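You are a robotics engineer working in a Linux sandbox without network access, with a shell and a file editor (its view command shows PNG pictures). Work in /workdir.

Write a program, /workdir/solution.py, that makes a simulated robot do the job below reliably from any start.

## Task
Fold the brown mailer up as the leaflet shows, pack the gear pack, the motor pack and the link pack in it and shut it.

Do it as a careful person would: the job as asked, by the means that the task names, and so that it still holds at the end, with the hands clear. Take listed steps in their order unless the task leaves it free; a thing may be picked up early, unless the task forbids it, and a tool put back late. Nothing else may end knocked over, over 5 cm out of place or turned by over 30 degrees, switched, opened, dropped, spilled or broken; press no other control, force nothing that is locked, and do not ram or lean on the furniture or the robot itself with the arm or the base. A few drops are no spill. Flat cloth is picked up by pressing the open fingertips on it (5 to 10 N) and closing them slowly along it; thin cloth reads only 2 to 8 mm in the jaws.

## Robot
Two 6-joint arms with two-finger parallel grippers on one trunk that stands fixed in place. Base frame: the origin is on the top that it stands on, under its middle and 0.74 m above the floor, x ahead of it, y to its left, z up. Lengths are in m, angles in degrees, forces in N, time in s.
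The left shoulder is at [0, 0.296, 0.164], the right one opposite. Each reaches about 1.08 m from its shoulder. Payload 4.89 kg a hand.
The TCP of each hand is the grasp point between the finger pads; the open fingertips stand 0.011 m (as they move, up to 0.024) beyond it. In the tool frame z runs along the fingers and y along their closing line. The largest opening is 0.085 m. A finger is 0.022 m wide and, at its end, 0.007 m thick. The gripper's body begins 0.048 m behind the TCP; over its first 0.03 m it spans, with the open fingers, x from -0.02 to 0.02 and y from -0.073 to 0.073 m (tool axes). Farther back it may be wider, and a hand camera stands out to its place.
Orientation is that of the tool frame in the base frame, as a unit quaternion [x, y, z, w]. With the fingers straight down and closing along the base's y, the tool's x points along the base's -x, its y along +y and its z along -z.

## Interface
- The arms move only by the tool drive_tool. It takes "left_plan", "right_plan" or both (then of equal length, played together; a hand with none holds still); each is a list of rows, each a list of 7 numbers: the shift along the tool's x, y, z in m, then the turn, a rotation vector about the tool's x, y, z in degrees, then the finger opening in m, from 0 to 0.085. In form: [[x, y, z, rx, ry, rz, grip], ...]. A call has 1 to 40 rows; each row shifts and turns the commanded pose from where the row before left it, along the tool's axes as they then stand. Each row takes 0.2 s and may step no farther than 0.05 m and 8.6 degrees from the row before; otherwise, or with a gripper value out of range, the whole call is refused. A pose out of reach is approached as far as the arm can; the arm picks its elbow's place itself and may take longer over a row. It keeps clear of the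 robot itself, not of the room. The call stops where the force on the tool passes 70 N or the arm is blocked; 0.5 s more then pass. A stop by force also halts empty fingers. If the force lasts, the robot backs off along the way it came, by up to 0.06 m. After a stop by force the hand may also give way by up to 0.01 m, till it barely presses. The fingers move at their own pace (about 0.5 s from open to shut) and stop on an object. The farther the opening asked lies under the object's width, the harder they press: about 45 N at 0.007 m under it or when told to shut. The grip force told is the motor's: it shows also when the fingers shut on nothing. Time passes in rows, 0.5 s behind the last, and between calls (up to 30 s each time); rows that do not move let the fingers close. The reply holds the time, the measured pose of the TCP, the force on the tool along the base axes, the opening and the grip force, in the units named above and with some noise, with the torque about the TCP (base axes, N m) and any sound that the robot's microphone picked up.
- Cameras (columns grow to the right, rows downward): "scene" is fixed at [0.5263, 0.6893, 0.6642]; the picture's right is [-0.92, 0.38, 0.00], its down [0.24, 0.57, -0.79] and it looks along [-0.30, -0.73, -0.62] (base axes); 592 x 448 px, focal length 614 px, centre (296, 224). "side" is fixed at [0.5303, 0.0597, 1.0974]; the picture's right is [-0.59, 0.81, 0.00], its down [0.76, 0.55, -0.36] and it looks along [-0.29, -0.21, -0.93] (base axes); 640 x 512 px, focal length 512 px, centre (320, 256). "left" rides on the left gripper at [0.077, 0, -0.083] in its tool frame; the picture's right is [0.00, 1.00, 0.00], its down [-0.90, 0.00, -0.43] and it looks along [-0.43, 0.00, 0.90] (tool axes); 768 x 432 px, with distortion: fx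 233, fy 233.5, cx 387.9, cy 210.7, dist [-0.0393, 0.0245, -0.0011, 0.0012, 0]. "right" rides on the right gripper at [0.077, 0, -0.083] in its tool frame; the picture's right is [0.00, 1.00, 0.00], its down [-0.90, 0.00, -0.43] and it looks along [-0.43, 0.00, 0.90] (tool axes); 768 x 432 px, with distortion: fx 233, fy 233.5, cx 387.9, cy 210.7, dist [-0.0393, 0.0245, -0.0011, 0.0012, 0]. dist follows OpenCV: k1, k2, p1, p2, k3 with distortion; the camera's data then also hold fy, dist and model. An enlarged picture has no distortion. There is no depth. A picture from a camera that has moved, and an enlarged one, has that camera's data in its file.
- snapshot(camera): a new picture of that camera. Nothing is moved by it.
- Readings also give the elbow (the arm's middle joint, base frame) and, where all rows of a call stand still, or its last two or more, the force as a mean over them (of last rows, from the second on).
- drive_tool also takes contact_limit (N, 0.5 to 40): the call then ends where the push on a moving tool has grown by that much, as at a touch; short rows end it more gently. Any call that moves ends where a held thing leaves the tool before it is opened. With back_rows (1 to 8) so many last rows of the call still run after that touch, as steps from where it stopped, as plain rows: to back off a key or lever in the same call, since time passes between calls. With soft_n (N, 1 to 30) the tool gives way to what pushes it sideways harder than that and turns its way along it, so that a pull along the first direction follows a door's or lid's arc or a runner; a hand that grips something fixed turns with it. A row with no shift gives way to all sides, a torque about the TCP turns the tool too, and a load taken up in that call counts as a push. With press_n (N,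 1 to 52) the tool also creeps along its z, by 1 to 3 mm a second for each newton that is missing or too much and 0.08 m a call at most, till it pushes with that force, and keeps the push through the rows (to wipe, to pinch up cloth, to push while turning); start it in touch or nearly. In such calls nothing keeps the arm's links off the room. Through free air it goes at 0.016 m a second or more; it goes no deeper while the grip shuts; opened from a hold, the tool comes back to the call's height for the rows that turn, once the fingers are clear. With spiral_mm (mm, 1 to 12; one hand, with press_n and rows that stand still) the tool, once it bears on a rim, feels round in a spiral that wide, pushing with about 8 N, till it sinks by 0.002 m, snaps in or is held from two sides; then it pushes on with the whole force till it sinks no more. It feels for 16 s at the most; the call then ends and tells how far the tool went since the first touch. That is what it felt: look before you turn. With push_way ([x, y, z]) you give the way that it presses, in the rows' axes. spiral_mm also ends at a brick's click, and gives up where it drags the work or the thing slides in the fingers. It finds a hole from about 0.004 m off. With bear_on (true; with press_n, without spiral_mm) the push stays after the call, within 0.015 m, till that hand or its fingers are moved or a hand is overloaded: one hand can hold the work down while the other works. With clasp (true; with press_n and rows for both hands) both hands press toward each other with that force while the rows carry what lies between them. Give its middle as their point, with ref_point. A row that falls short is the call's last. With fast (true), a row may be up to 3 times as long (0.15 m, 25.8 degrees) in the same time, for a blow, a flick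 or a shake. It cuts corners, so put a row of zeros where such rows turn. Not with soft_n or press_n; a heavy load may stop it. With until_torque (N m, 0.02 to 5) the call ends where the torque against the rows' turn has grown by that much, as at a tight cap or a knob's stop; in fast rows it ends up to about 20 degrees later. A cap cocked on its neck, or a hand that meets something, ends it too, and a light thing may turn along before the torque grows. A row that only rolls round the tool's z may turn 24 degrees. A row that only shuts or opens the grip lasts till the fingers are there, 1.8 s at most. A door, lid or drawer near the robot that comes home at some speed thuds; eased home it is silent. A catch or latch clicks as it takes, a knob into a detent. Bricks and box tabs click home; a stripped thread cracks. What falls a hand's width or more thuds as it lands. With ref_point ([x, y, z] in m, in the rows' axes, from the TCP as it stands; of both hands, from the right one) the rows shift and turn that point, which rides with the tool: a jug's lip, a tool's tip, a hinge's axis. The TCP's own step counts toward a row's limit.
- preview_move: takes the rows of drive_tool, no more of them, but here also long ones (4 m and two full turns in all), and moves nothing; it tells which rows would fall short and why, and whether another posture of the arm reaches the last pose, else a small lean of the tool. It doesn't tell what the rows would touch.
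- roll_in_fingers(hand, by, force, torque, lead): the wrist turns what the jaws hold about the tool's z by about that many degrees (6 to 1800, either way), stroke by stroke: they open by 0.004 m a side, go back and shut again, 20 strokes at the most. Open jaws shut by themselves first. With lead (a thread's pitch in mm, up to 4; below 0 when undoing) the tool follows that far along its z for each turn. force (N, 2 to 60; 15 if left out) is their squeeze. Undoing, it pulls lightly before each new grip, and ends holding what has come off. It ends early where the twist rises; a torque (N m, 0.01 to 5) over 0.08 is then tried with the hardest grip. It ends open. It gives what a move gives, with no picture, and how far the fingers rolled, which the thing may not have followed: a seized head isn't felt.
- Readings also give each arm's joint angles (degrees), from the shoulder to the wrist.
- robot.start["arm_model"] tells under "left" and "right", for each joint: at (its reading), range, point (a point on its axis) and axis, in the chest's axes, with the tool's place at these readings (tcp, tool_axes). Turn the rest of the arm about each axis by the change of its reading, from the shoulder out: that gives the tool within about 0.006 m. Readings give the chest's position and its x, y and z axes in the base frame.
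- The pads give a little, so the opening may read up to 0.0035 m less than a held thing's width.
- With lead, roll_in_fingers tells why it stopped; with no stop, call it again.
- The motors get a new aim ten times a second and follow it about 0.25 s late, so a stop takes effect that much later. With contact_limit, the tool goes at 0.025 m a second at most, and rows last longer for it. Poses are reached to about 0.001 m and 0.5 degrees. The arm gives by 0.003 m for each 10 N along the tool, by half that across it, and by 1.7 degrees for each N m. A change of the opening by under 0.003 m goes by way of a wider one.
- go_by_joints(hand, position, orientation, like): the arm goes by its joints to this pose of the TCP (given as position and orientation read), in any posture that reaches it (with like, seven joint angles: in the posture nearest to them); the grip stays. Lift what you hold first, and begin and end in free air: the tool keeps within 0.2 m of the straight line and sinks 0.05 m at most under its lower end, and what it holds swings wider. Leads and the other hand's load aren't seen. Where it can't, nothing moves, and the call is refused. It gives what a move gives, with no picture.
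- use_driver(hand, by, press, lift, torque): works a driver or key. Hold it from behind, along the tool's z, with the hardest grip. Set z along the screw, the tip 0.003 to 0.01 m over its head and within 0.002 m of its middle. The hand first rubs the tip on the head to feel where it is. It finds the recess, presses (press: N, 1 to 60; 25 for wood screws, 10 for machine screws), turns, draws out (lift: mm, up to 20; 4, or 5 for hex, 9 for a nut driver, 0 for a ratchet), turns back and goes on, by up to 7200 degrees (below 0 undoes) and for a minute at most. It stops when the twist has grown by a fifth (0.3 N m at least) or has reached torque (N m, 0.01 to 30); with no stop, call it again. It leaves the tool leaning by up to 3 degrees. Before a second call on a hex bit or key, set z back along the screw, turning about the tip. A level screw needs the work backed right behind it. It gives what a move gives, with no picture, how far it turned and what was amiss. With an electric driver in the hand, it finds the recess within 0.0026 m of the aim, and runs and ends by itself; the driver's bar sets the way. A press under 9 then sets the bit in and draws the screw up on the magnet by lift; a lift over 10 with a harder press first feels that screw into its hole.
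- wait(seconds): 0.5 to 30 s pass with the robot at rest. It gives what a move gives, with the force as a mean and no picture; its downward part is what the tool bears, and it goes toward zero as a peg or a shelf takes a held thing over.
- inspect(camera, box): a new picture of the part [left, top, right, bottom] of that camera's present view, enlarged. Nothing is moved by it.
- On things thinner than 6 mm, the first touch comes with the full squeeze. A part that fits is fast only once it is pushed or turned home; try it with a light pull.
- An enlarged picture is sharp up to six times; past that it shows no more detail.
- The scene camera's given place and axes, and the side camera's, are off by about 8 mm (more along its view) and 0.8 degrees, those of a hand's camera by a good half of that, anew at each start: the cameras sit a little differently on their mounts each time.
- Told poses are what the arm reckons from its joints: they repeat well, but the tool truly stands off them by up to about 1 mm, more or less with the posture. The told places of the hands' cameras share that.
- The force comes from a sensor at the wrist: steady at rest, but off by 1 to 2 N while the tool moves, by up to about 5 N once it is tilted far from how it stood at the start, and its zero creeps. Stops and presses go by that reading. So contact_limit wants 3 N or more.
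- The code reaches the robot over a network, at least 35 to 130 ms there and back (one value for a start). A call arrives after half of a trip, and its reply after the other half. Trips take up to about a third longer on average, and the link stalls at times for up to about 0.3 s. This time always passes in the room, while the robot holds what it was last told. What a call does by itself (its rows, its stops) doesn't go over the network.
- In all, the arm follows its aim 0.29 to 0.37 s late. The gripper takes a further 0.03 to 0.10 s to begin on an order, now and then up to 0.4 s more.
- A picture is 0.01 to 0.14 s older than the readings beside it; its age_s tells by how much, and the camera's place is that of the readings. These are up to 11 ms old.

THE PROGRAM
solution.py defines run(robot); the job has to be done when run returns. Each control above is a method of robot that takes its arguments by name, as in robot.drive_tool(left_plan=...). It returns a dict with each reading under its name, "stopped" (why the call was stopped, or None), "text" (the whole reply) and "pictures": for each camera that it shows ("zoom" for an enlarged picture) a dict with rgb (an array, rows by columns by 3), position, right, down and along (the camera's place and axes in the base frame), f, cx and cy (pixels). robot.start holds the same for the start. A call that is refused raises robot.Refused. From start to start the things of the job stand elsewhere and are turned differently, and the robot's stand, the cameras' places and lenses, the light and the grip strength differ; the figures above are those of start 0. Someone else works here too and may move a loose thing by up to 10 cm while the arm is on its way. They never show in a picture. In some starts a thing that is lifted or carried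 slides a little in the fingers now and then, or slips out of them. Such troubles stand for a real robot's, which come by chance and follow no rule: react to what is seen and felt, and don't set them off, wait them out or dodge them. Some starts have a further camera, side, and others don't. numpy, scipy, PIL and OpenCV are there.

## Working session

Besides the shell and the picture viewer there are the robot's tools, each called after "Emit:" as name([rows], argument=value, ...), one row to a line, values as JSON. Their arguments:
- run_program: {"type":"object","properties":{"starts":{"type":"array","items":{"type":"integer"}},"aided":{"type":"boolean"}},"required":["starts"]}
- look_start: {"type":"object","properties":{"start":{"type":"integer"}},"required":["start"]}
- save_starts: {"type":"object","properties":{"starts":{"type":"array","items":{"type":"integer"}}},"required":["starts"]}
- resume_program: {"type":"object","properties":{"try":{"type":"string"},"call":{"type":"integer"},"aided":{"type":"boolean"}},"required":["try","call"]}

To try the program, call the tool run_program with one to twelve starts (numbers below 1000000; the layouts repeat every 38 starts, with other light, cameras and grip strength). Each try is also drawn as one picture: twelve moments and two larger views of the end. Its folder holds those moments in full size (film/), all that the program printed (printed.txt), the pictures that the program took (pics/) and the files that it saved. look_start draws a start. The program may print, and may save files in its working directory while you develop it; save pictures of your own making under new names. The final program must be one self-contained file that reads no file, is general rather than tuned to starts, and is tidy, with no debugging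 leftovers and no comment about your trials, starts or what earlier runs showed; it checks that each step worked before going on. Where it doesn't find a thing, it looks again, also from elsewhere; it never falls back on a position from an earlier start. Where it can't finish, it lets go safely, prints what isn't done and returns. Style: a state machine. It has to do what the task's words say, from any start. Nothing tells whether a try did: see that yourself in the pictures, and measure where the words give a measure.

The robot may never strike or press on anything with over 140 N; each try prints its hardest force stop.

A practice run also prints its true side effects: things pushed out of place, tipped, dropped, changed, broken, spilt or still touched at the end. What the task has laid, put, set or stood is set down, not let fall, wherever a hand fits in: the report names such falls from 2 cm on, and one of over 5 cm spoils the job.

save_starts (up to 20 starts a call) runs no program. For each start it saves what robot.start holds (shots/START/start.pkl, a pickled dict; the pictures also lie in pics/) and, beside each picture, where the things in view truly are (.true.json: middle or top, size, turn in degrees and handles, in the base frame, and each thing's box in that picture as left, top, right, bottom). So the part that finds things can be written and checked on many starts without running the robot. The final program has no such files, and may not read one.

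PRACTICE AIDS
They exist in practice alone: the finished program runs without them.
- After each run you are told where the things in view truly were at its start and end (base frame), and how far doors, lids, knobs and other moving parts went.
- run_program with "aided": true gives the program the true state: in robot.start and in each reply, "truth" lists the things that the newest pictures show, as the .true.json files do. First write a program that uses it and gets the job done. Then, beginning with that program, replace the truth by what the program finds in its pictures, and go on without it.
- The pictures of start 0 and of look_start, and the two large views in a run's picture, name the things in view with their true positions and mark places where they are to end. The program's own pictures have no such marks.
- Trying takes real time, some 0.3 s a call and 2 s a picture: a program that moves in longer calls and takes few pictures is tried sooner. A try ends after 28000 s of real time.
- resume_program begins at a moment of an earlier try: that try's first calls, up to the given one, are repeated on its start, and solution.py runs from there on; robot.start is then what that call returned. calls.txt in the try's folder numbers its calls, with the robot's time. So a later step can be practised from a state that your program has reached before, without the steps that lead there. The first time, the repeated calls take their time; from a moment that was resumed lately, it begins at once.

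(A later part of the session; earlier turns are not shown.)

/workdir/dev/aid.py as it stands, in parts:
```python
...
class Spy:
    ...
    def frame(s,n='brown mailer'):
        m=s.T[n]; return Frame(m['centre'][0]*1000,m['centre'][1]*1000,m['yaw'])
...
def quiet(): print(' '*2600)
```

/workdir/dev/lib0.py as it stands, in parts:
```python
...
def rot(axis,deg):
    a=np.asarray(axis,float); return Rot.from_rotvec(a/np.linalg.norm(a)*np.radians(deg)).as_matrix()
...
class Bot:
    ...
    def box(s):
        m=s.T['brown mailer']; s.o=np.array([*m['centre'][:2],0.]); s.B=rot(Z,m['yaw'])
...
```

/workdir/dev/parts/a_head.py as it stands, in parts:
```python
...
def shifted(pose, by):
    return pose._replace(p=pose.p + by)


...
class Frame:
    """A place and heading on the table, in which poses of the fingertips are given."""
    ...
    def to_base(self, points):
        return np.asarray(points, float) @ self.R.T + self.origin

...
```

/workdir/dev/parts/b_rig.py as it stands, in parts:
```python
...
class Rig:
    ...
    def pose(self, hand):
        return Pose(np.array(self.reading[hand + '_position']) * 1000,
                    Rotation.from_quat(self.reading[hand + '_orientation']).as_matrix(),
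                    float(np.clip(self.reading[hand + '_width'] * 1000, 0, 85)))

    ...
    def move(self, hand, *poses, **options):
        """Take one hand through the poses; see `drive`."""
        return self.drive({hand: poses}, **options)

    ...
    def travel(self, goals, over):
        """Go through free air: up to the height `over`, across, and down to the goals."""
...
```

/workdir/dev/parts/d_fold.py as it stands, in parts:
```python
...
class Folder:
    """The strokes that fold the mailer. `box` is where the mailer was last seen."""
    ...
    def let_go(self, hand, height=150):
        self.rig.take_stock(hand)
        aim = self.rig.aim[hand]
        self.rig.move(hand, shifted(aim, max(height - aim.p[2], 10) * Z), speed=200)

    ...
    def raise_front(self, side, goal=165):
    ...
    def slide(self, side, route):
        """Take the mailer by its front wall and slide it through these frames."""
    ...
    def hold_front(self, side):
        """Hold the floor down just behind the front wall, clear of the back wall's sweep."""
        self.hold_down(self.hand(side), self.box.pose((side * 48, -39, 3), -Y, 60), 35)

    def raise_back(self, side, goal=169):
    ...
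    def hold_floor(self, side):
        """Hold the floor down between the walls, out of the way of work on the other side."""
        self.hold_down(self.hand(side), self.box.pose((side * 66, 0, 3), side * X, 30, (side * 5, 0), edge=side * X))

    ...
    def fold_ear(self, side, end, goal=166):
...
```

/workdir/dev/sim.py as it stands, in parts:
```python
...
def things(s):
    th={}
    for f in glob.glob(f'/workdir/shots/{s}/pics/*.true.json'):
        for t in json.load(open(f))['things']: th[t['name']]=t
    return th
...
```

```bash
cd /workdir && cat dev/sim.py; cat /tmp/t3.py /tmp/t5.py /tmp/t7.py /tmp/t10.py; cat dev/p; ls /tmp/*.pkl
```

```text
"""My own planning model: mailer + two floating 2F-85 hands, arms kinematic only."""
import json,glob,pickle,numpy as np,mujoco,cv2
from scipy.spatial.transform import Rotation as Rot
from scipy.spatial import ConvexHull
def rect(x0,x1,y0,y1): return [(x0,y0),(x1,y0),(x1,y1),(x0,y1)]
def panels():
    P=[('base',None,None,None,rect(-108.3,108.3,-66.5,66.5),0)]
    P.append(('front wall','base',(0,-66.5),(-1,0,0),rect(-105,105,-139.5,-66.5),210))
    P.append(('back wall','base',(0,66.5),(1,0,0),rect(-105,105,66.5,139.5),210))
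    P.append(('lid','back wall',(0,139.5),(1,0,0),rect(-97,97,139.5,268.5),194))
    P.append(('tuck flap','lid',(0,268.5),(1,0,0),[(-92,268.5),(92,268.5),(92,318),(87,330),(75,335),(-75,335),(-87,330),(-92,318)],184))
    for n,s in(('left',-1),('right',1)):
        ax=(0,-s,0)
        for m,t in(('front',-1),('back',1)):
            P.append((f'{n} {m} ear',f'{m} wall',(s*105,t*103.8),ax,[(s*x,t*y) for x,y in[(105,69.5),(164.5,69.5),(167,72.5),(167,122),(142,135),(105,138)]],68))
        P.append((f'{n} outer wall','base',(s*108.3,0),ax,rect(s*108.3,s*181.3,-67.5,67.5),133))
        P.append((f'{n} wall top',f'{n} outer wall',(s*181.3,0),ax,rect(s*181.3,s*188,-63.5,63.5),127))
        P.append((f'{n} inner wall',f'{n} wall top',(s*188,0),ax,[(s*188,-63.5),(s*259,-60.5),(s*259,60.5),(s*188,63.5)],127))
        P.append((f'{n} lid wing','lid',(s*97,202),ax,[(s*x,y) for x,y in[(97,141.5),(110,144),(123,150),(140,166),(160.5,196),(160.5,239.5),(97,262)]],120))
    return P
PAN=panels()
KPM=0.25/210
def build(th,hp,mu=0.6,edge=0.47,muf=0.7):
    ass='';kids={}
    for p in PAN: kids.setdefault(p[1],[]).append(p)
    def body(p,par):
        nonlocal ass
        n,_,piv,ax,poly,L=p; piv=np.array(piv or (0,0))/1000
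        v=[(x/1000-piv[0],y/1000-piv[1],z) for x,y in poly for z in(-.0015,.0015)]
        a=np.array(v); lo,hi=a.min(0),a.max(0)
        if len(poly)==4 and 'inner' not in n:
            g=f'<geom name="{n}" class="c" type="box" pos="{f3((lo+hi)/2)}" size="{f3((hi-lo)/2)}"/>'
        else:
            ass+=f'<mesh name="{n}" vertex="{f3(a.ravel())}"/>'; g=f'<geom name="{n}" class="c" type="mesh" mesh="{n}"/>'
        if par is None:
            m=th['brown mailer']; h=f'<body name="{n}" pos="{m["centre"][0]} {m["centre"][1]} 0.0015" euler="0 0 {m["yaw"]}"><freejoint name="base"/>'
        else:
            h=f'<body name="{n}" pos="{f3(piv-par)} 0"><joint name="{n}" axis="{f3(ax)}" stiffness="{KPM*L}" damping="{KPM*L*0.02}" armature="2e-5" frictionloss="{KPM*L*0.02}"/>'
        return h+g+''.join(body(k,piv) for k in kids.get(n,[]))+'</body>'
    card=body(PAN[0],None)
    hands='';eq='';act=''
    for i,h in enumerate(('left','right')):
        p,R=hp[h]; q=Rot.from_matrix(R).as_quat(scalar_first=True); z0=-0.1387
        ct=f'contype="{2<<i}" conaffinity="{1+(4>>i)}"'
        f=''
        for s,k in((1,'a'),(-1,'b')):
            f+=f'''<body name="{h}{k}link" pos="0 {s*.0132} {z0+.0609}" euler="0 0 {0 if s>0 else 180}" gravcomp="1"><joint name="{h}{k}1" axis="1 0 0" damping="0.15" armature="0.003" range="-1 45.7" solreflimit="0.002 1" solimplimit="0.99 0.999 0.001"/>
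<geom name="{h} link{k}" class="h" {ct} type="box" pos="0 .0185 .022" euler="-40.06 0 0" size=".0195 .006 .034"/>
<body pos="0 .037 .044" gravcomp="1"><joint name="{h}{k}2" axis="1 0 0" damping="0.05" armature="0.003"/>
<geom name="{h} pad{k}" class="h" {ct} type="box" pos="0 -.0039 .0258" size=".011 .0036 .01875" friction="{muf}" priority="1"/>
<geom name="{h} foll{k}" class="h" {ct} type="mesh" mesh="foll"/></body></body>'''
            eq+=f'<joint joint1="{h}{k}2" joint2="{h}{k}1" polycoef="0 -1 0 0 0" solref="0.004 1" solimp="0.99 0.999 0.001"/>'
        eq+=f'<joint joint1="{h}b1" joint2="{h}a1" solref="0.004 1" solimp="0.99 0.999 0.001"/>'
        act+=f'<position name="{h}" joint="{h}a1" kp="80" kv="1" forcerange="-5 5"/>'
        hands+=f'''<body name="{h}" pos="{f3(p)}" quat="{f3(q)}" gravcomp="1"><freejoint name="{h}"/><inertial pos="0 0 0" mass="6" diaginertia=".05 .05 .05"/>
<geom name="{h} palm" class="h" {ct} type="box" pos="0 0 {z0+.055}" size=".03 .04 .02"/>
<geom name="{h} body" class="h" {ct} type="cylinder" pos="0 0 {z0-.015}" size=".04 .06"/>
<geom name="{h} cam" class="h" {ct} type="box" pos="0.083 0 -0.096" euler="0 -25.5 0" size=".016 .016 .014"/>
<geom name="{h} camarm" class="h" {ct} type="capsule" fromto="0.04 0 -0.125 0.08 0 -0.105" size=".008"/>{f}</body>'''
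    packs=''
    for n,c in(('gear pack','.1 .2 .8'),('motor pack','.8 .1 .1'),('link pack','.9 .4 .5')):
        t=th[n]; packs+=f'<body name="{n}" pos="{f3(t["centre"])}" euler="0 0 {t["yaw"]}"><freejoint name="{n}"/><geom name="{n}" type="box" size="{f3(np.array(t["size"])/2)}" mass="0.05" rgba="{c} 1" friction="0.5"/></body>'
    return f'''<mujoco><option timestep="0.001" integrator="implicitfast" cone="elliptic" impratio="5"/>
<default><geom solref="0.004 1" solimp="0.95 0.99 0.001"/><default class="c"><geom density="170" friction="{mu}" rgba=".75 .55 .3 1"/></default><default class="h"><geom density="2000" friction="0.6" rgba=".3 .3 .33 1"/></default></default>
<asset>{ass}<mesh name="foll" vertex="{f3(np.array([(x*w,y,z) for x in(-1,1) for y,z,w in[(-.005,-.004,.0135),(-.005,.007,.0135),(-.001,.026,.008),(.003,.012,.011),(.023,-.003,.0135),(.023,-.012,.0135),(.012,-.014,.0135)]]).ravel())}"/></asset>
<worldbody><geom name="table" type="box" pos="{edge-.5} 0 -0.02" size=".5 .7 .02" friction="0.6" rgba=".7 .75 .8 1"/>{card}{hands}{packs}</worldbody><equality>{eq}</equality><actuator>{act}</actuator></mujoco>'''
def f3(v): return ' '.join(f'{x:.6g}' for x in v)
def g2q(w): return np.radians(40.06)-np.arcsin((0.037-(0.0854-w)/2)/0.0575)
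def q2g(q): return 0.0854-2*(0.037-0.0575*np.sin(np.radians(40.06)-q))
class Arm:
    def __init__(s,m):
        k=[0,1,3,4,5,6]; c=np.array([0,0,.164])
        s.at=np.array(m['at'])[k]; s.rng=np.array(m['range'])[k]; s.P=np.array(m['point'])[k]+c; s.A=np.array(m['axis'])[k]; s.A/=np.linalg.norm(s.A,axis=1)[:,None]
        s.tcp=np.array(m['tcp'])+c; s.R=Rot.from_matrix(np.array(m['tool_axes']).T).as_matrix(); s.q=s.at.copy()
    def fk(s,q):
        R=np.eye(3);t=np.zeros(3);P=[];A=[]
        Q=Rot.from_rotvec(s.A*np.radians(q-s.at)[:,None]).as_matrix()
        for i in range(6):
            P.append(R@s.P[i]+t);A.append(R@s.A[i]); t=t+R@(s.P[i]-Q[i]@s.P[i]); R=R@Q[i]
        return R@s.tcp+t,R@s.R,np.array(P),np.array(A)
    def ik(s,p,R,q=None,n=12):
        q=(s.q if q is None else q).copy()
        for _ in range(n):
            t,Q,P,A=s.fk(q); e=np.r_[p-t,Rot.from_matrix(R@Q.T).as_rotvec()]
            if np.abs(e).max()<1e-4: break
            J=np.vstack([np.cross(A,t-P).T,A.T]); d=np.degrees(J.T@np.linalg.solve(J@J.T+1e-5*np.eye(6),e)); q+=d*min(1,20/np.abs(d).max())
        return q,np.abs(e).max()
    def caps(s,q):
        t,R,P,A=s.fk(q); u=P[1]-P[0]; u/=np.linalg.norm(u); off=np.linalg.norm(P[1]-P[0]); w=P[4]-P[3]; w/=np.linalg.norm(w); v=P[5]-P[4]; v=v-R[:,2]*(v@R[:,2]); c5=P[4]+v; v/=np.linalg.norm(v)
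        e=P[2]+u*(off-(P[2]-P[0])@u)
        return {'base':(P[0]*[1,1,0],P[0],.07),'sh':(P[0],P[1]+u*.015,.06),'upper':(P[1],e,.05),'elb':(e+u*.015,P[2],.06),'fore':(P[2],P[3],.042),'w1':(P[3]-w*.025,P[4],.042),'w2':(P[4]-v*.025,c5,.042),'w3':(c5-R[:,2]*.025,t-R[:,2]*.11,.042),'cam':(t+R@[.08,0,-.096],t+R@[.04,0,-.12],.02),'fing':(t+R@[0,-.04,-.06],t+R@[0,.04,-.06],.02)}
def segd(a,b,c,d):
    u=b-a;v=d-c;w=a-c;A=u@u;B=u@v;C=v@v;D=u@w;E=v@w;den=A*C-B*B
    s=np.clip((B*E-C*D)/den,0,1) if den>1e-12 else 0.
    t=np.clip((B*s+E)/C,0,1); s=np.clip((B*t-D)/A,0,1); return np.linalg.norm(w+s*u-t*v)
MAST={'pole':(np.array([0,0,0.]),np.array([0,0,.8]),.025),'clamp':(np.array([-.05,0,.085]),np.array([.05,0,.085]),.03),'foot':(np.array([0,0,0.]),np.array([0,0,.02]),.05)}
def clearance(caps):
    out=[]
    if len(caps)==2:
        for a,A in caps['left'].items():
            for b,B in caps['right'].items():
                if a in('base','sh') and b in('base','sh'): continue
                out.append((segd(A[0],A[1],B[0],B[1])-A[2]-B[2],f'L{a}-R{b}'))
    for h,C in caps.items():
        for a in('fore','w1','w2','w3','cam','fing'):
            A=C[a]
            for b,B in MAST.items(): out.append((segd(A[0],A[1],B[0],B[1])-A[2]-B[2],f'{h} {a}-{b}'))
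            if a in('w1','w2','fore'): out.append((min(A[0][2],A[1][2])-A[2],f'{h} {a}-table'))
            if a!='fore':
                for b in('base','sh','upper')+(('fore',) if a in('cam','fing','w3') else ()):
                    B=C[b]; out.append((segd(A[0],A[1],B[0],B[1])-A[2]-B[2],f'{h} {a}-{b}'))
    return min(out)
def things(s):
    th={}
    for f in glob.glob(f'/workdir/shots/{s}/pics/*.true.json'):
        for t in json.load(open(f))['things']: th[t['name']]=t
    return th
class Refused(Exception): pass
class Sim:
    Refused=Refused
    def __init__(s,start=6,mu=0.6,edge=0.47,place=None,muf=0.7):
        st=pickle.load(open(f'/workdir/shots/{start}/start.pkl','rb')); th=things(start)
        if place: th['brown mailer'].update(centre=[*place[:2],.002],yaw=place[2])
        s.H=('left','right'); s.th=th
        s.cmd={h:(np.array(st[h+'_position']),Rot.from_quat(st[h+'_orientation']).as_matrix()) for h in s.H}
        s.m=mujoco.MjModel.from_xml_string(build(th,s.cmd,mu,edge,muf)); s.d=mujoco.MjData(s.m); mujoco.mj_forward(s.m,s.d)
        s.arm={h:Arm(st['arm_model'][h]) for h in s.H}; s.model=st['arm_model']
        s.names=[p[0] for p in PAN[1:]]; s.qa=np.array([s.m.joint(n).qposadr[0] for n in s.names]); s.hi=np.zeros(len(s.qa)); s.lo=s.hi.copy()
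        s.bid={h:s.m.body(h).id for h in s.H}; s.va={h:s.m.joint(h).dofadr[0] for h in s.H}
        for h in s.H: s.m.dof_damping[s.va[h]:s.va[h]+6]=[300]*3+[2.5]*3
        s.g={h:.085 for h in s.H}; s.gq={h:.085 for h in s.H}; s.F={h:np.zeros(3) for h in s.H}; s.M={h:np.zeros(3) for h in s.H}; s.bear={h:False for h in s.H}
        s.lock={}; s.frames=[]; s.warn={}; s.touch={}; s.peak={h:0 for h in s.H}; s.film_dt=None; s.next_film=0; s.view=(35,30); s.qr={h:[s.arm[h].q.copy(),s.arm[h].q.copy()] for h in s.H}
        s.start=s.reply()
    def save(s,f): pickle.dump((s.d.qpos,s.d.qvel,s.d.ctrl,s.d.time,s.m.qpos_spring,s.m.jnt_stiffness,s.hi,s.lo,s.cmd,s.g,s.gq,s.bear,s.lock,{h:a.q for h,a in s.arm.items()}),open(f,'wb'))
    def load(s,f):
        s.d.qpos[:],s.d.qvel[:],s.d.ctrl[:],s.d.time,s.m.qpos_spring[:],s.m.jnt_stiffness[:],s.hi,s.lo,s.cmd,s.g,s.gq,s.bear,s.lock,q=pickle.load(open(f,'rb'))
        for h in q: s.arm[h].q=q[h]; s.qr[h]=[q[h].copy(),q[h].copy()]
        mujoco.mj_forward(s.m,s.d); s.tick(); s.start=s.reply()
    def pose(s,h): return s.d.xpos[s.bid[h]].copy(),s.d.xmat[s.bid[h]].reshape(3,3).copy()
    def tick(s):
        for i,h in enumerate(s.H):
            p,R=s.pose(h); P,Q=s.cmd[h]; e=P-p; z=R[:,2]
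            F=6667*e-3333*z*(z@e); E=Q@R.T; M=33.7*0.5*np.array([E[2,1]-E[1,2],E[0,2]-E[2,0],E[1,0]-E[0,1]])
            s.d.xfrc_applied[s.bid[h],:3]=F; s.d.xfrc_applied[s.bid[h],3:]=M; s.F[h]=-(F-300*s.d.qvel[s.va[h]:s.va[h]+3]); s.M[h]=-M
            s.gq[h]+=min(max((s.g[h] if s.g[h]>0 else -.007)-s.gq[h],-.00085),.00085); s.d.ctrl[i]=g2q(s.gq[h])
        mujoco.mj_step(s.m,s.d,5)
        q=s.d.qpos[s.qa]; y=np.radians(9.5); s.hi=np.maximum(s.hi,q-y); s.lo=np.minimum(s.lo,q+y); r=s.m.qpos_spring[s.qa]; r=np.maximum(r,np.minimum(.56*(q-y)+.15*s.lo,q-y)); s.m.qpos_spring[s.qa]=np.minimum(r,np.maximum(.56*(q+y)+.15*s.hi,q+y))
        for n in('left','right'):
            k=s.names.index(n+' outer wall')
            if n not in s.lock and q[k+1]+q[k+2]>2.9:
                b=s.d.body(n+' inner wall'); B=s.d.body('base'); t=B.xmat.reshape(3,3).T@(b.xpos+b.xmat.reshape(3,3)@[.071*(1 if n=='right' else -1),0,0]-B.xpos)
                if abs(t[0])>.1005 and t[2]<.004: s.lock[n]=1; s.sound='click'
            if n in s.lock:
                for j in range(k,k+3): s.m.qpos_spring[s.qa[j]]=np.pi/2; s.m.jnt_stiffness[s.m.joint(s.names[j]).id]=3
    def watch(s):
        f=np.zeros(6)
        for i in range(s.d.ncon):
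            c=s.d.contact[i]; a,b=s.m.geom(c.geom1).name,s.m.geom(c.geom2).name
            if s.m.geom_contype[c.geom1]>1 or s.m.geom_contype[c.geom2]>1:
                mujoco.mj_contactForce(s.m,s.d,i,f); k=(a+'|'+b) if s.m.geom_contype[c.geom1]>1 else (b+'|'+a); s.touch[k]=max(s.touch.get(k,0),round(float(f[0]),1))
        for h in s.H: s.peak[h]=max(s.peak[h],round(float(np.linalg.norm(s.F[h])),1))
        if s.film_dt and s.d.time>=s.next_film: s.next_film=s.d.time+s.film_dt; s.shot(f'{s.d.time:.1f}')
    def arms(s,hs):
        for h in hs:
            a=s.arm[h]; q,e=a.ik(*s.cmd[h])
            if np.abs(q-a.q).max()>30: s.warn[h+' jump']=round(np.abs(q-a.q).max())
            a.q=q; s.qr[h]=[np.minimum(q,s.qr[h][0]),np.maximum(q,s.qr[h][1])]
            if e>1e-3: s.warn[h+' reach']=round(e,3)
            for j in range(6):
                if not a.rng[j,0]<q[j]<a.rng[j,1]: s.warn[f'{h} q{j}']=round(q[j])
        d,n=clearance({h:s.arm[h].caps(s.arm[h].q) for h in s.H})
        if d<0.025: s.warn[n]=min(s.warn.get(n,99),round(d*1000))
        pts=np.array([s.d.body(p[0]).xpos+s.d.body(p[0]).xmat.reshape(3,3)@[(x-p[2][0])/1000,(y-p[2][1])/1000,0] for p in PAN if 'lid' in p[0] or 'tuck' in p[0] for x,y in p[4]+[np.mean(p[4],0)]])
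        for h in hs:
            for n,(a,b,r) in s.arm[h].caps(s.arm[h].q).items():
                if n in('fore','w1','w2','w3'):
                    t=np.clip((pts-a)@(b-a)/((b-a)@(b-a)),0,1); d=np.linalg.norm(pts-a-t[:,None]*(b-a),axis=1).min()-r
                    if d<.01: s.warn[f'{h} {n}-lid']=min(s.warn.get(f'{h} {n}-lid',99),round(d*1000))
    def report(s):
        t=', '.join(f'{k} {v}' for k,v in s.touch.items() if v>0.3)
        if t or s.warn: print('        pk',*s.peak.values(),t,'  WARN' if s.warn else '',s.warn or '')
        s.touch={}; s.warn={}; s.peak={h:0 for h in s.H}
    def drive_tool(s,left_plan=None,right_plan=None,contact_limit=None,press_n=None,push_way=None,bear_on=False,fast=False):
        pl={h:np.array(p,float) for h,p in(('left',left_plan),('right',right_plan)) if p is not None}; n=len(next(iter(pl.values()))); s.sound=None; stop=None
        for h,p in pl.items():
            k=3 if fast else 1
            if len(p)!=n or n>40 or np.linalg.norm(p[:,:3],axis=1).max()>.05*k or np.linalg.norm(p[:,3:6],axis=1).max()>8.6*k or p[:,6].min()<0 or p[:,6].max()>.085: raise Refused('rows')
        for h in s.H:
            if h in pl and not s.bear[h]: continue
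            if h in pl: s.bear[h]=False
            if not s.bear[h] and np.linalg.norm(s.pose(h)[0]-s.cmd[h][0])>.002: s.cmd[h]=s.pose(h)
        F0={h:s.F[h].copy() for h in pl}
        for i in range(n):
            c0=dict(s.cmd); T=0.2; off={h:np.zeros(3) for h in pl}
            if contact_limit: T=max(T,max(np.linalg.norm(p[i,:3]) for p in pl.values())/.025)
            for h in pl:
                if not np.abs(pl[h][i,:6]).max()>1e-9: T=max(T,abs(pl[h][i,6]-s.g[h])/.17)
                s.g[h]=pl[h][i,6]
            N=int(round(T/.005)); dR={h:Rot.from_rotvec(np.outer(np.arange(1,N+1)/N,pl[h][i,3:6]),degrees=True).as_matrix() for h in pl}
            for j in range(N):
                for h in pl:
                    p,R=c0[h]
                    if press_n:
                        w=R@np.array(push_way if push_way is not None else [0,0,1.]); w/=np.linalg.norm(w); off[h]+=w*.005*np.clip(.001*(press_n+s.F[h]@w),-.02,.02)
                    s.cmd[h]=(p+R@pl[h][i,:3]*(j+1)/N+off[h],R@dR[h][j])
                s.tick()
                if j%10==0: s.watch()
                if contact_limit and any(np.linalg.norm(s.F[h]-F0[h])>contact_limit and np.abs(pl[h][i,:6]).max()>0 for h in pl) and (i or j>12): stop=f'stopped in row {i+1}: the force on the tool changed by as much as was asked'
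                if any(np.linalg.norm(s.F[h])>70 for h in pl) and j>12: stop=f'stopped in row {i+1}: force'
                if stop: break
            s.arms(pl); s.rows=getattr(s,'rows',0)+1
            if stop:
                for h in pl: s.cmd[h]=s.pose(h)
                break
        if bear_on:
            for h in pl: s.bear[h]=True
        for j in range(100):
            s.tick()
            if j%10==0: s.watch()
        return s.reply(stop)
    def wait(s,seconds):
        for j in range(int(min(seconds,1)/.005)): s.tick()
        return s.reply()
    def snapshot(s,camera): r=s.reply(); r['pictures']={camera:None}; return r
    def reply(s,stop=None):
        r={'arm_model':s.model,'chest position':[0,0,.1642],'stopped':stop,'t':round(s.d.time,1),'pictures':{},'text':'chest axes '+(getattr(s,'sound',None) or '')}
        for h in s.H:
            p,R=s.pose(h); w=q2g(s.d.joint(h+'a1').qpos[0])
            r.update({h+'_joint angles':np.insert(s.arm[h].q,2,0),h+'_position':p,h+'_orientation':Rot.from_matrix(R).as_quat(),h+'_ft_force':s.F[h].copy(),h+'_ft_torque':s.M[h].copy(),h+'_width':w,h+'_grip_force':45. if w-s.g[h]>.002 or s.g[h]==0 else 0.})
        T=[]
        for n,b in(('brown mailer','base'),('gear pack',)*2,('motor pack',)*2,('link pack',)*2):
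            B=s.d.body(b); R=B.xmat.reshape(3,3); T.append({'name':n,'centre':[round(float(x),4) for x in B.xpos],'size':s.th[n]['size'],'yaw':round(float(np.degrees(np.arctan2(R[1,0],R[0,0]))),1),'tilt':round(float(np.degrees(np.arccos(min(1,R[2,2])))))})
        for n,a in zip(s.names,s.qa): T.append({'name':'brown mailer '+n,'now':round(float(np.degrees(s.d.qpos[a])),1),'pivot':list(s.d.body(n).xpos)})
        r['truth']=T; return r
    def faces(s):
        if not hasattr(s,'hull'):
            s.hull=[]
            for g in range(s.m.ngeom):
                t=s.m.geom_type[g]; z=s.m.geom_size[g]
                if t==6: v=np.array([[a,b,c] for a in(-1,1) for b in(-1,1) for c in(-1,1)])*z
                elif t==7: k=s.m.geom_dataid[g]; v=s.m.mesh_vert[s.m.mesh_vertadr[k]:][:s.m.mesh_vertnum[k]].astype(float)
                else: v=np.array([[z[0]*np.cos(a),z[0]*np.sin(a),c*z[1]] for a in np.arange(10)*np.pi/5 for c in(-1,1)])
                H=ConvexHull(v); s.hull.append((v,H.simplices,H.equations[:,:3]))
        for g,(v,f,n) in enumerate(s.hull):
            if g: R=s.d.geom_xmat[g].reshape(3,3); yield g,v@R.T+s.d.geom_xpos[g],f,n@R.T
    def render(s,az,el,W=400,Hh=320,scale=800,at=(0,.03,.07)):
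        B=s.d.body('base'); R=B.xmat.reshape(3,3); yaw=np.arctan2(R[1,0],R[0,0]); Rb=Rot.from_euler('z',yaw).as_matrix()
        a,e=np.radians([az,el]); c=Rb@[np.sin(a)*np.cos(e),-np.cos(a)*np.cos(e),np.sin(e)]; r=Rb@[np.cos(a),np.sin(a),0]; u=np.cross(c,r); o=B.xpos*[1,1,0]+Rb@at
        img=np.full((Hh,W,3),225,np.uint8); zb=np.full((Hh,W),-9.); ids=np.zeros((Hh,W),int); light=c*.5+np.array([0,0,.7])+r*.4; light/=np.linalg.norm(light)
        for g,v,f,n in s.faces():
            q=np.column_stack([(v-o)@r*scale+W/2,Hh/2-(v-o)@u*scale,(v-o)@c]); col=s.m.geom_rgba[g,2::-1]*255*(np.array([1.5,1.1,.9]) if s.m.geom_contype[g]==2 else 1)
            for t,nn in zip(f,n):
                if nn@c<=1e-3: continue
                p=q[t]; x0,y0=np.maximum(np.floor(p[:,:2].min(0)).astype(int),0); x1,y1=np.minimum(np.ceil(p[:,:2].max(0)).astype(int)+1,[W,Hh])
                if x1<=x0 or y1<=y0: continue
                try: Mi=np.linalg.inv(np.vstack([p[:,0],p[:,1],[1,1,1]]))
                except Exception: continue
                w=Mi[:,0,None,None]*np.arange(x0,x1)+Mi[:,1,None,None]*np.arange(y0,y1)[:,None]+Mi[:,2,None,None]; z=np.tensordot(p[:,2],w,1); k=(w.min(0)>=-1e-6)&(z>zb[y0:y1,x0:x1])
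                zb[y0:y1,x0:x1][k]=z[k]; img[y0:y1,x0:x1][k]=np.clip(col*(.75+.5*(nn@light)),0,255); ids[y0:y1,x0:x1][k]=g
        img[:-1,:-1][(ids[1:,:-1]!=ids[:-1,:-1])|(ids[:-1,1:]!=ids[:-1,:-1])]=20
        return img
    def shot(s,tag='',view=None):
        im=s.render(*(view or s.view)); cv2.putText(im,tag,(3,14),0,.5,(0,0,200),1); s.frames.append(im)
    def sheet(s,f='/tmp/s.png',cols=4,most=16):
        F=s.frames
        if not F: return
        if len(F)>most: F=[F[int(i)] for i in np.linspace(0,len(F)-1,most)]
        cols=min(cols,len(F)); F=F+[F[0]*0]*(-len(F)%cols); cv2.imwrite(f,np.vstack([np.hstack(F[i:i+cols]) for i in range(0,len(F),cols)]))
    def preset(s,**A):
        for n,a in A.items():
            for k,m in enumerate(s.names):
                if m.replace(' ','_').endswith(n): s.hi[k]=np.radians(max(a,0))/.56; s.lo[k]=np.radians(min(a,0))/.56; s.d.qpos[s.qa[k]]=s.m.qpos_spring[s.qa[k]]=np.radians(a)
        s.start=s.wait(1)
    def nopacks(s):
        for i,n in enumerate(('gear pack','motor pack','link pack')): s.d.joint(n).qpos[:2]=[-.3,.2*i]
import sys; sys.path.insert(0,'/workdir/dev')
from loc import *
s=Sim(6,edge=.43); s.nopacks(); spy=Spy(s,False); rig=Rig(spy); F=Folder(rig); F.box=spy.frame()
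rig.travel({'left':F.box.pose((120,-160,150),Y)},150)
F.raise_front(1); s.report()
spy.log=True;spy.after=lambda:(s.report(),)
F.let_go('right',120)
W=Frame(0,0,0)
rig.travel({'left':W.pose((330,330,200),-X)},200)
F.box=b=spy.frame(); c0=b.to_base((0,57,0)); c1=vec(310+57,0,0)
route=[]
for k in np.linspace(0,1,30):
    yaw=b.yaw+(270-b.yaw)*k; c=c0+(c1-c0)*min(1,4*k); o=c-rot(Z,yaw)@(0,57,0); route.append(Frame(o[0],o[1],yaw))
h=F.slide(1,route)
F.hold_front(-1)
rig.move(h,rig.aim[h]._replace(grip=30)); F.let_go(h)
s.save('/tmp/st1.pkl')
s.film_dt=.7; s.view=(80,10)
F.raise_back(1)
s.save('/tmp/st2.pkl')
s.sheet()
import sys; sys.path.insert(0,'/workdir/dev')
from loc import *
s,spy,rig,F=resume('/tmp/st1.pkl')
s.film_dt=.9; s.next_film=s.d.time+4; s.view=(80,10)
try: F.raise_back(1,162)
finally: s.sheet()
s.save('/tmp/st2.pkl')
import sys; sys.path.insert(0,'/workdir/dev')
from loc import *
s,spy,rig,F=resume('/tmp/st2.pkl')
s.view=(50,35)
p=rig.aim['right']; rig.move('right',shifted(p,vec(0,-230,0)),speed=240)
F.let_go('left',100); F.hold_floor(-1)
F.fold_ear(1,-1); F.fold_ear(1,1)
s.save('/tmp/st3.pkl')
import sys; sys.path.insert(0,'/workdir/dev')
from loc import *
s,spy,rig,F=resume('/tmp/st3.pkl')
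s.view=(12,14)
try:
    s.film_dt=1.0; s.next_film=s.d.time+8
    F.raise_side(1); F.roll_side(1)
    s.save('/tmp/st4.pkl')
finally: s.sheet()
#!/bin/bash
d=$(ls -d /workdir/runs/*/ | tail -${1:-1}); for x in $d; do echo "== $x"; sed 's/ *$//' $x/printed.txt | cut -c1-${W:-420} | grep -v '^$'; done
/tmp/st1.pkl
/tmp/st2.pkl
/tmp/st3.pkl
/tmp/st4.pkl
```

View /workdir/start0/pics/000_side.png

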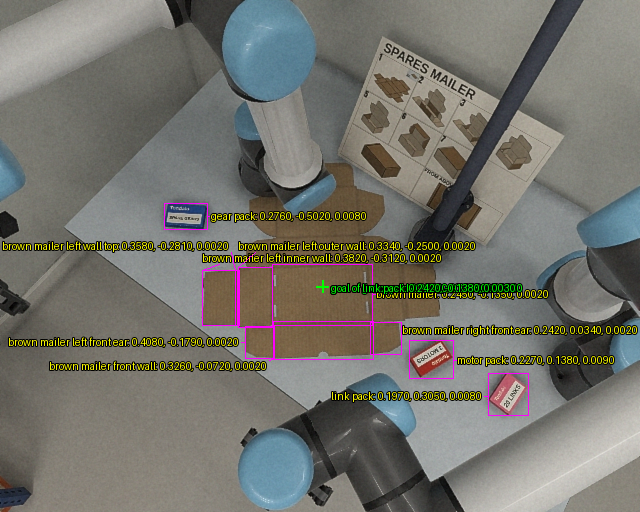

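```bash
cd /workdir && cat > dev/build <<'EOF'
#!/bin/bash
# dev/build [experiment file]: without one, the final program
cd /workdir
if [ -n "$1" ]; then cat dev/parts/[a-h]_*.py dev/aid.py "$1" > solution.py; else cat dev/parts/*.py > solution.py; fi
python3 -m py_compile solution.py && wc -l solution.py; rm -rf __pycache__
EOF
chmod +x dev/build; python3 - <<'EOF'
import sys; sys.path.insert(0,'/workdir/dev')
from sim import things
import numpy as np
for s in range(38):
    t=things(s); m=t['brown mailer']
    print(s,[round(c*1000) for c in m['centre'][:2]],m['yaw'],*[(n[0],[round(c*1000) for c in t[n]['centre'][:2]],round(t[n]['yaw']),round(np.hypot(t[n]['centre'][0]*1000-367,t[n]['centre'][1]*1000))) for n in('gear pack','motor pack','link pack') if n in t], [k for k in t if 'mailer' not in k and 'pack' not in k])
EOF
```

```text
0 [245, -135] 128.0 ('g', [276, -502], 122, 510) ('m', [227, 138], -25, 197) ('l', [197, 305], 176, 349) []
1 [306, -48] 79.0 ('g', [344, -431], -16, 432) ('m', [181, 238], 149, 302) ('l', [200, 352], 171, 390) []
2 [269, -121] 62.0 ('g', [325, -420], 124, 422) ('m', [302, 248], -108, 256) ('l', [61, 281], 122, 415) []
3 [230, -68] 83.0 ('g', [270, -520], 146, 529) ('m', [301, 298], 148, 305) ('l', [35, 201], -28, 388) []
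4 [347, -74] 79.0 ('g', [334, -423], 169, 424) ('m', [355, 314], -117, 314) ('l', [85, 157], -122, 323) []
5 [356, 2] 101.0 ('g', [184, -287], 158, 340) ('m', [75, 210], 171, 360) ('l', [207, 367], -127, 400) []
6 [340, -75] 85.0 ('g', [234, -441], -88, 461) ('m', [138, 247], -72, 337) ('l', [317, 303], 161, 307) []
7 [306, 119] 74.0 ('g', [54, -158], -97, 351) ('m', [338, 456], -112, 457) ('l', [239, 377], 121, 398) []
8 [300, -8] 98.0 ('g', [182, -288], -31, 342) ('m', [338, 365], -65, 366) ('l', [193, 296], 171, 343) []
9 [301, -32] 122.0 ('g', [302, -471], 171, 475) ('m', [195, 327], 160, 369) ('l', [381, 259], -19, 259) []
10 [306, -12] 106.0 ('g', [273, -391], 79, 402) ('m', [407, 303], -172, 306) ('l', [95, 156], -160, 314) []
11 [274, -119] 101.0 ('g', [326, -445], -100, 447) ('m', [366, 257], 160, 257) ('l', [164, 245], -108, 318) []
12 [272, 7] 92.0 ('g', [137, -243], -147, 335) ('m', [397, 288], -121, 290) ('l', [144, 250], 166, 335) []
13 [275, -32] 109.0 ('g', [305, -382], 16, 387) ('m', [335, 234], -129, 236) ('l', [249, 383], 22, 401) []
14 [279, -125] 98.0 ('g', [328, -473], 110, 475) ('m', [368, 306], 29, 306) ('l', [105, 211], -30, 336) []
15 [279, 87] 116.0 ('g', [100, -259], -110, 372) ('m', [297, 376], 67, 382) ('l', [286, 534], -144, 540) []
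16 [140, 7] -86.0 ('g', [207, 366], -22, 399) ('m', [241, -380], 120, 400) ('l', [310, -278], 72, 284) ['leaflet']
17 [267, -70] 104.0 ('g', [196, -377], 84, 414) ('m', [82, 261], -170, 386) ('l', [299, 257], -12, 266) []
18 [287, -113] 110.0 ('g', [329, -514], 113, 515) ('m', [326, 221], -99, 225) ('l', [133, 290], 80, 373) []
19 [294, 0] 101.0 ('g', [261, -406], 73, 420) ('m', [108, 204], 45, 330) ('l', [272, 443], 160, 453) []
20 [273, -86] 77.0 ('g', [299, -476], -171, 481) ('m', [185, 300], -160, 351) ('l', [353, 281], 175, 281) []
21 [262, -62] 63.0 ('g', [272, -416], 109, 427) ('m', [267, 245], 112, 265) ('l', [225, 354], 3, 381) []
22 [266, 51] 103.0 ('g', [278, -314], 86, 326) ('m', [339, 410], 13, 411) ('l', [190, 406], -94, 443) []
23 [318, -10] 109.0 ('g', [264, -379], -116, 393) ('m', [406, 272], 96, 275) ('l', [228, 337], 18, 365) []
24 [301, -43] 84.0 ('g', [341, -376], -134, 377) ('m', [361, 336], 80, 336) ('l', [56, 197], 122, 368) []
25 [343, -21] 108.0 ('g', [205, -382], -91, 415) ('m', [341, 294], 34, 295) ('l', [84, 172], 151, 331) []
26 [299, 46] 81.0 ('g', [272, -313], -145, 327) ('m', [241, 388], 155, 408) ('l', [21, 273], 134, 441) []
27 [251, -93] 69.0 ('g', [249, -419], -17, 435) ('m', [28, 227], -170, 408) ('l', [300, 387], 139, 393) []
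28 [317, -52] 95.0 ('g', [238, -429], 64, 448) ('m', [75, 229], -67, 371) ('l', [277, 267], 107, 282) []
29 [262, 0] 113.0 ('g', [88, -297], 78, 407) ('m', [314, 307], 9, 312) ('l', [215, 377], 108, 406) []
30 [266, -66] 121.0 ('g', [263, -538], -10, 548) ('m', [350, 184], -96, 185) ('l', [317, 287], -90, 291) []
31 [282, -94] 74.0 ('g', [300, -537], 131, 541) ('m', [202, 169], 170, 236) ('l', [186, 315], 67, 363) []
32 [310, 23] 84.0 ('g', [245, -377], -107, 396) ('m', [260, 385], -122, 400) ('l', [156, 295], 139, 363) []
33 [188, -2] 123.0 ('g', [217, -434], 168, 459) ('m', [252, 320], -167, 340) ('l', [28, 286], 157, 444) []
34 [260, -1] 99.0 ('g', [228, -367], 108, 392) ('m', [280, 397], -139, 406) ('l', [35, 277], -103, 432) []
35 [307, -95] 83.0 ('g', [283, -442], 39, 450) ('m', [191, 168], 121, 243) ('l', [110, 293], 146, 390) []
36 [246, -18] 71.0 ('g', [310, -463], -106, 466) ('m', [270, 331], 170, 345) ('l', [160, 327], 170, 387) []
37 [269, -55] 112.0 ('g', [346, -368], -153, 369) ('m', [378, 231], -83, 231) ('l', [223, 289], 119, 323) []
```

```bash
cd /workdir && cat > dev/e.py <<'EOF'

def run(robot):
    spy=Spy(robot); rig=Rig(spy); F=Folder(rig); F.box=spy.frame()
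    try:
        rig.travel({'left':F.box.pose((120,-160,150),Y)},150)
        F.raise_front(1)
        F.let_go('right',120)
        W=Frame(0,0,0)
        rig.travel({'left':W.pose((330,330,200),-X)},200)
        F.box=b=spy.frame(); c0=b.to_base((0,57,0)); c1=vec(310+57,0,0)
        route=[]
        for k in np.linspace(0,1,30):
            yaw=b.yaw+(270-b.yaw)*k; c=c0+(c1-c0)*min(1,4*k); o=c-rot(Z,yaw)@(0,57,0); route.append(Frame(o[0],o[1],yaw))
        h=F.slide(1,route)
        F.box=spy.frame()
        F.hold_front(-1)
        rig.move(h,rig.aim[h]._replace(grip=30)); F.let_go(h)
        F.box=spy.frame()
        F.raise_back(1,165)
        p=rig.aim['right']; rig.move('right',shifted(p,vec(0,-230,0)),speed=240)
        F.let_go('left',100); F.box=spy.frame(); F.hold_floor(-1)
        F.box=spy.frame()
        F.fold_ear(1,-1); F.fold_ear(1,1)
    except Trouble as e: print('TROUBLE',e)
    quiet()
EOF
dev/build dev/e.py
```

```text
608 solution.py
```

Emit:
run_program(starts=[19,34], aided=true)

```text
start 19: the program ran to its end; ended at 34 s after 19 calls; force stops 0; side effects: none; picture: runs/012_start19/film.png
truly, at the start (base frame, m): brown mailer middle [0.294, 0.0, 0.002], turned 101.0 degrees; gear pack middle [0.261, -0.406, 0.008], turned 73.0 degrees; brown mailer inside top [0.29, -0.001, 0.003], turned 101.0 degrees; motor pack middle [0.108, 0.204, 0.009], turned 45.0 degrees; link pack middle [0.272, 0.443, 0.008], turned 160.0 degrees; brown mailer left front ear middle [0.42, -0.113, 0.002], turned to -0.0 degrees (shut 90.0, open 0.0); brown mailer front wall middle [0.395, 0.02, 0.002], turned to 0.0 degrees (shut 90.0, open 0.0); brown mailer right front ear middle [0.368, 0.152, 0.002], turned to -0.0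 degrees (shut 90.0, open 0.0); brown mailer left outer wall middle [0.322, -0.143, 0.002], turned to 0.0 degrees (shut 90.0, open 0.0); brown mailer left wall top middle [0.33, -0.182, 0.002], turned to 0.0 degrees (shut 90.0, open 0.0); brown mailer left inner wall middle [0.338, -0.22, 0.002], turned to 0.0 degrees (shut 90.0, open 0.0); brown mailer right inner wall middle [0.251, 0.22, 0.002], turned to 0.0 degrees (shut 90.0, open 0.0); brown mailer right wall top middle [0.258, 0.181, 0.002], turned to 0.0 degrees (shut 90.0, open 0.0); brown mailer right outer wall middle [0.266, 0.142, 0.002], turned to -0.0 degrees (shut 90.0, open 0.0)
truly, at the end (base frame, m): brown mailer middle [0.294, 0.0, 0.002], turned 101.0 degrees; gear pack middle [0.261, -0.406, 0.008], turned 73.0 degrees; brown mailer inside top [0.29, -0.001, 0.003], turned 101.0 degrees; motor pack middle [0.108, 0.204, 0.009], turned 45.0 degrees; link pack middle [0.272, 0.443, 0.008], turned 160.0 degrees; brown mailer right front ear middle [0.367, 0.152, 0.007], turned to -0.0 degrees (shut 90.0, open 0.0); brown mailer front wall middle [0.395, 0.02, 0.007], turned to 8.3 degrees (shut 90.0, open 0.0); brown mailer right outer wall middle [0.266, 0.142, 0.002], turned to 0.0 degrees (shut 90.0, open 0.0); brown mailer right wall top middle [0.258, 0.181, 0.002], turned to -0.0 degrees (shut 90.0, open 0.0); brown mailer right inner wall middle [0.25, 0.219, 0.002], turned to -0.0 degrees (shut 90.0, open 0.0); brown mailer right back ear middle [0.168, 0.112, 0.002], turned to 0.0 degrees (shut 90.0, open 0.0); brown mailer back wall middle [0.193, -0.021, 0.002], turned to -0.0 degrees (shut 90.0, open 0.0); brown mailer left front ear middle [0.42, -0.113, 0.007], turned to 0.0 degrees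 (shut 90.0, open 0.0); brown mailer left outer wall middle [0.322, -0.143, 0.002], turned to 0.0 degrees (shut 90.0, open 0.0); brown mailer left back ear middle [0.221, -0.153, 0.002], turned to 0.1 degrees (shut 90.0, open 0.0); brown mailer left wall top middle [0.33, -0.182, 0.002], turned to -0.0 degrees (shut 90.0, open 0.0)
truly, parts that move: brown mailer left front ear turns from 90 (shut) to 0 (open) degrees: -0 at the start, -0 to -0 on the way, 0 at the end; brown mailer front wall turns from 90 (shut) to 0 (open) degrees: 0 at the start, 0 to 8.3 on the way, 8.3 at the end; brown mailer right front ear turns from 90 (shut) to 0 (open) degrees: -0 at the start, -0 to -0 on the way, -0 at the end; brown mailer left outer wall turns from 90 (shut) to 0 (open) degrees: 0 at the start, 0 to 0 on the way, 0 at the end; brown mailer left wall top turns from 90 (shut) to 0 (open) degrees: 0 at the start, 0 to 0 on the way, -0 at the end; brown mailer left inner wall turns from 90 (shut) to 0 (open) degrees: 0 at the start, 0 to 0 on the way, -0 at the end; brown mailer right inner wall turns from 90 (shut) to 0 (open) degrees: 0 at the start, 0 to 0 on the way, -0 at the end; brown mailer right wall top turns from 90 (shut) to 0 (open) degrees: 0 at the start, 0 to 0 on the way, -0 at the end

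start 34: the program ran to its end; ended at 87 s after 42 calls; force stops 1, the hardest at 70 N; side effects: order is still touched; order right dust is still touched; picture: runs/012_start34/film.png
truly, at the start (base frame, m): brown mailer middle [0.26, -0.001, 0.002], turned 99.0 degrees; gear pack middle [0.228, -0.367, 0.008], turned 108.0 degrees; brown mailer inside top [0.256, -0.002, 0.003], turned 99.0 degrees; motor pack middle [0.28, 0.397, 0.009], turned -139.0 degrees; link pack middle [0.035, 0.277, 0.008], turned -103.0 degrees; brown mailer left front ear middle [0.382, -0.118, 0.002], turned to -0.0 degrees (shut 90.0, open 0.0); brown mailer front wall middle [0.361, 0.016, 0.002], turned to 0.0 degrees (shut 90.0, open 0.0); brown mailer left outer wall middle [0.283, -0.144, 0.002], turned to 0.0 degrees (shut 90.0, open 0.0); brown mailer left wall top middle [0.289, -0.183, 0.002], turned to 0.0 degrees (shut 90.0, open 0.0); brown mailer left inner wall middle [0.296, -0.222, 0.002], turned to 0.0 degrees (shut 90.0, open 0.0); brown mailer right front ear middle [0.338, 0.149, 0.002], turned to -0.0 degrees (shut 90.0, open 0.0)
truly, at the end (base frame, m): brown mailer middle [0.289, 0.032, 0.002], turned -117.0 degrees; gear pack middle [0.228, -0.367, 0.008], turned 108.0 degrees; brown mailer inside top [0.292, 0.03, 0.003], turned -117.0 degrees; motor pack middle [0.28, 0.397, 0.009], turned -139.0 degrees; link pack middle [0.035, 0.277, 0.008], turned -103.0 degrees; brown mailer right lid wing middle [0.304, -0.114, 0.141], turned to 18.5 degrees (shut 90.0, open 0.0); brown mailer back wall middle [0.354, -0.002, 0.038], turned to 79.9 degrees (shut 90.0, open 0.0); brown mailer front wall middle [0.229, 0.063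, 0.038], turned to 88.9 degrees (shut 90.0, open 0.0); brown mailer right back ear middle [0.309, -0.124, 0.034], turned to -35.0 degrees (shut 90.0, open 0.0); brown mailer right wall top middle [0.204, -0.132, 0.003], turned to 0.3 degrees (shut 90.0, open 0.0); brown mailer right outer wall middle [0.222, -0.097, 0.003], turned to 0.3 degrees (shut 90.0, open 0.0); brown mailer left outer wall middle [0.356, 0.161, 0.002], turned to 0.3 degrees (shut 90.0, open 0.0); brown mailer right inner wall middle [0.186, -0.167, 0.004], turned to 0.3 degrees (shut 90.0, open 0.0); brown mailer left back ear middle [0.428, 0.106, 0.033], turned to -35.8 degrees (shut 90.0, open 0.0); brown mailer left front ear middle [0.27, 0.185, 0.036], turned to -41.1 degrees (shut 90.0, open 0.0); brown mailer lid middle [0.368, -0.008, 0.138], turned to 1.6 degrees (shut 90.0, open 0.0)
truly, parts that move: brown mailer left front ear turns from 90 (shut) to 0 (open) degrees: -0 at the start, -78.9 to -0 on the way, -41.1 at the end; brown mailer front wall turns from 90 (shut) to 0 (open) degrees: 0 at the start, 0 to 162.5 on the way, 88.9 at the end; brown mailer left outer wall turns from 90 (shut) to 0 (open) degrees: 0 at the start, 0 to 0.5 on the way, 0.3 at the end; brown mailer left wall top turns from 90 (shut) to 0 (open) degrees: 0 at the start, 0 to 0 on the way, 0 at the end; brown mailer left inner wall turns from 90 (shut) to 0 (open) degrees: 0 at the start, 0 to 0 on the way, -0 at the end; brown mailer right front ear turns from 90 (shut) to 0 (open) degrees: -0 at the start, -78.9 to -0 on the way, -41.8 at the end; brown mailer right outer wall turns from 90 (shut) to 0 (open) degrees: -0 at the start, -0.1 to 0.3 on the way, 0.3 at the end; brown mailer right wall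 top turns from 90 (shut) to 0 (open) degrees: 0 at the start, 0 to 0.3 on the way, 0.3 at the end
```

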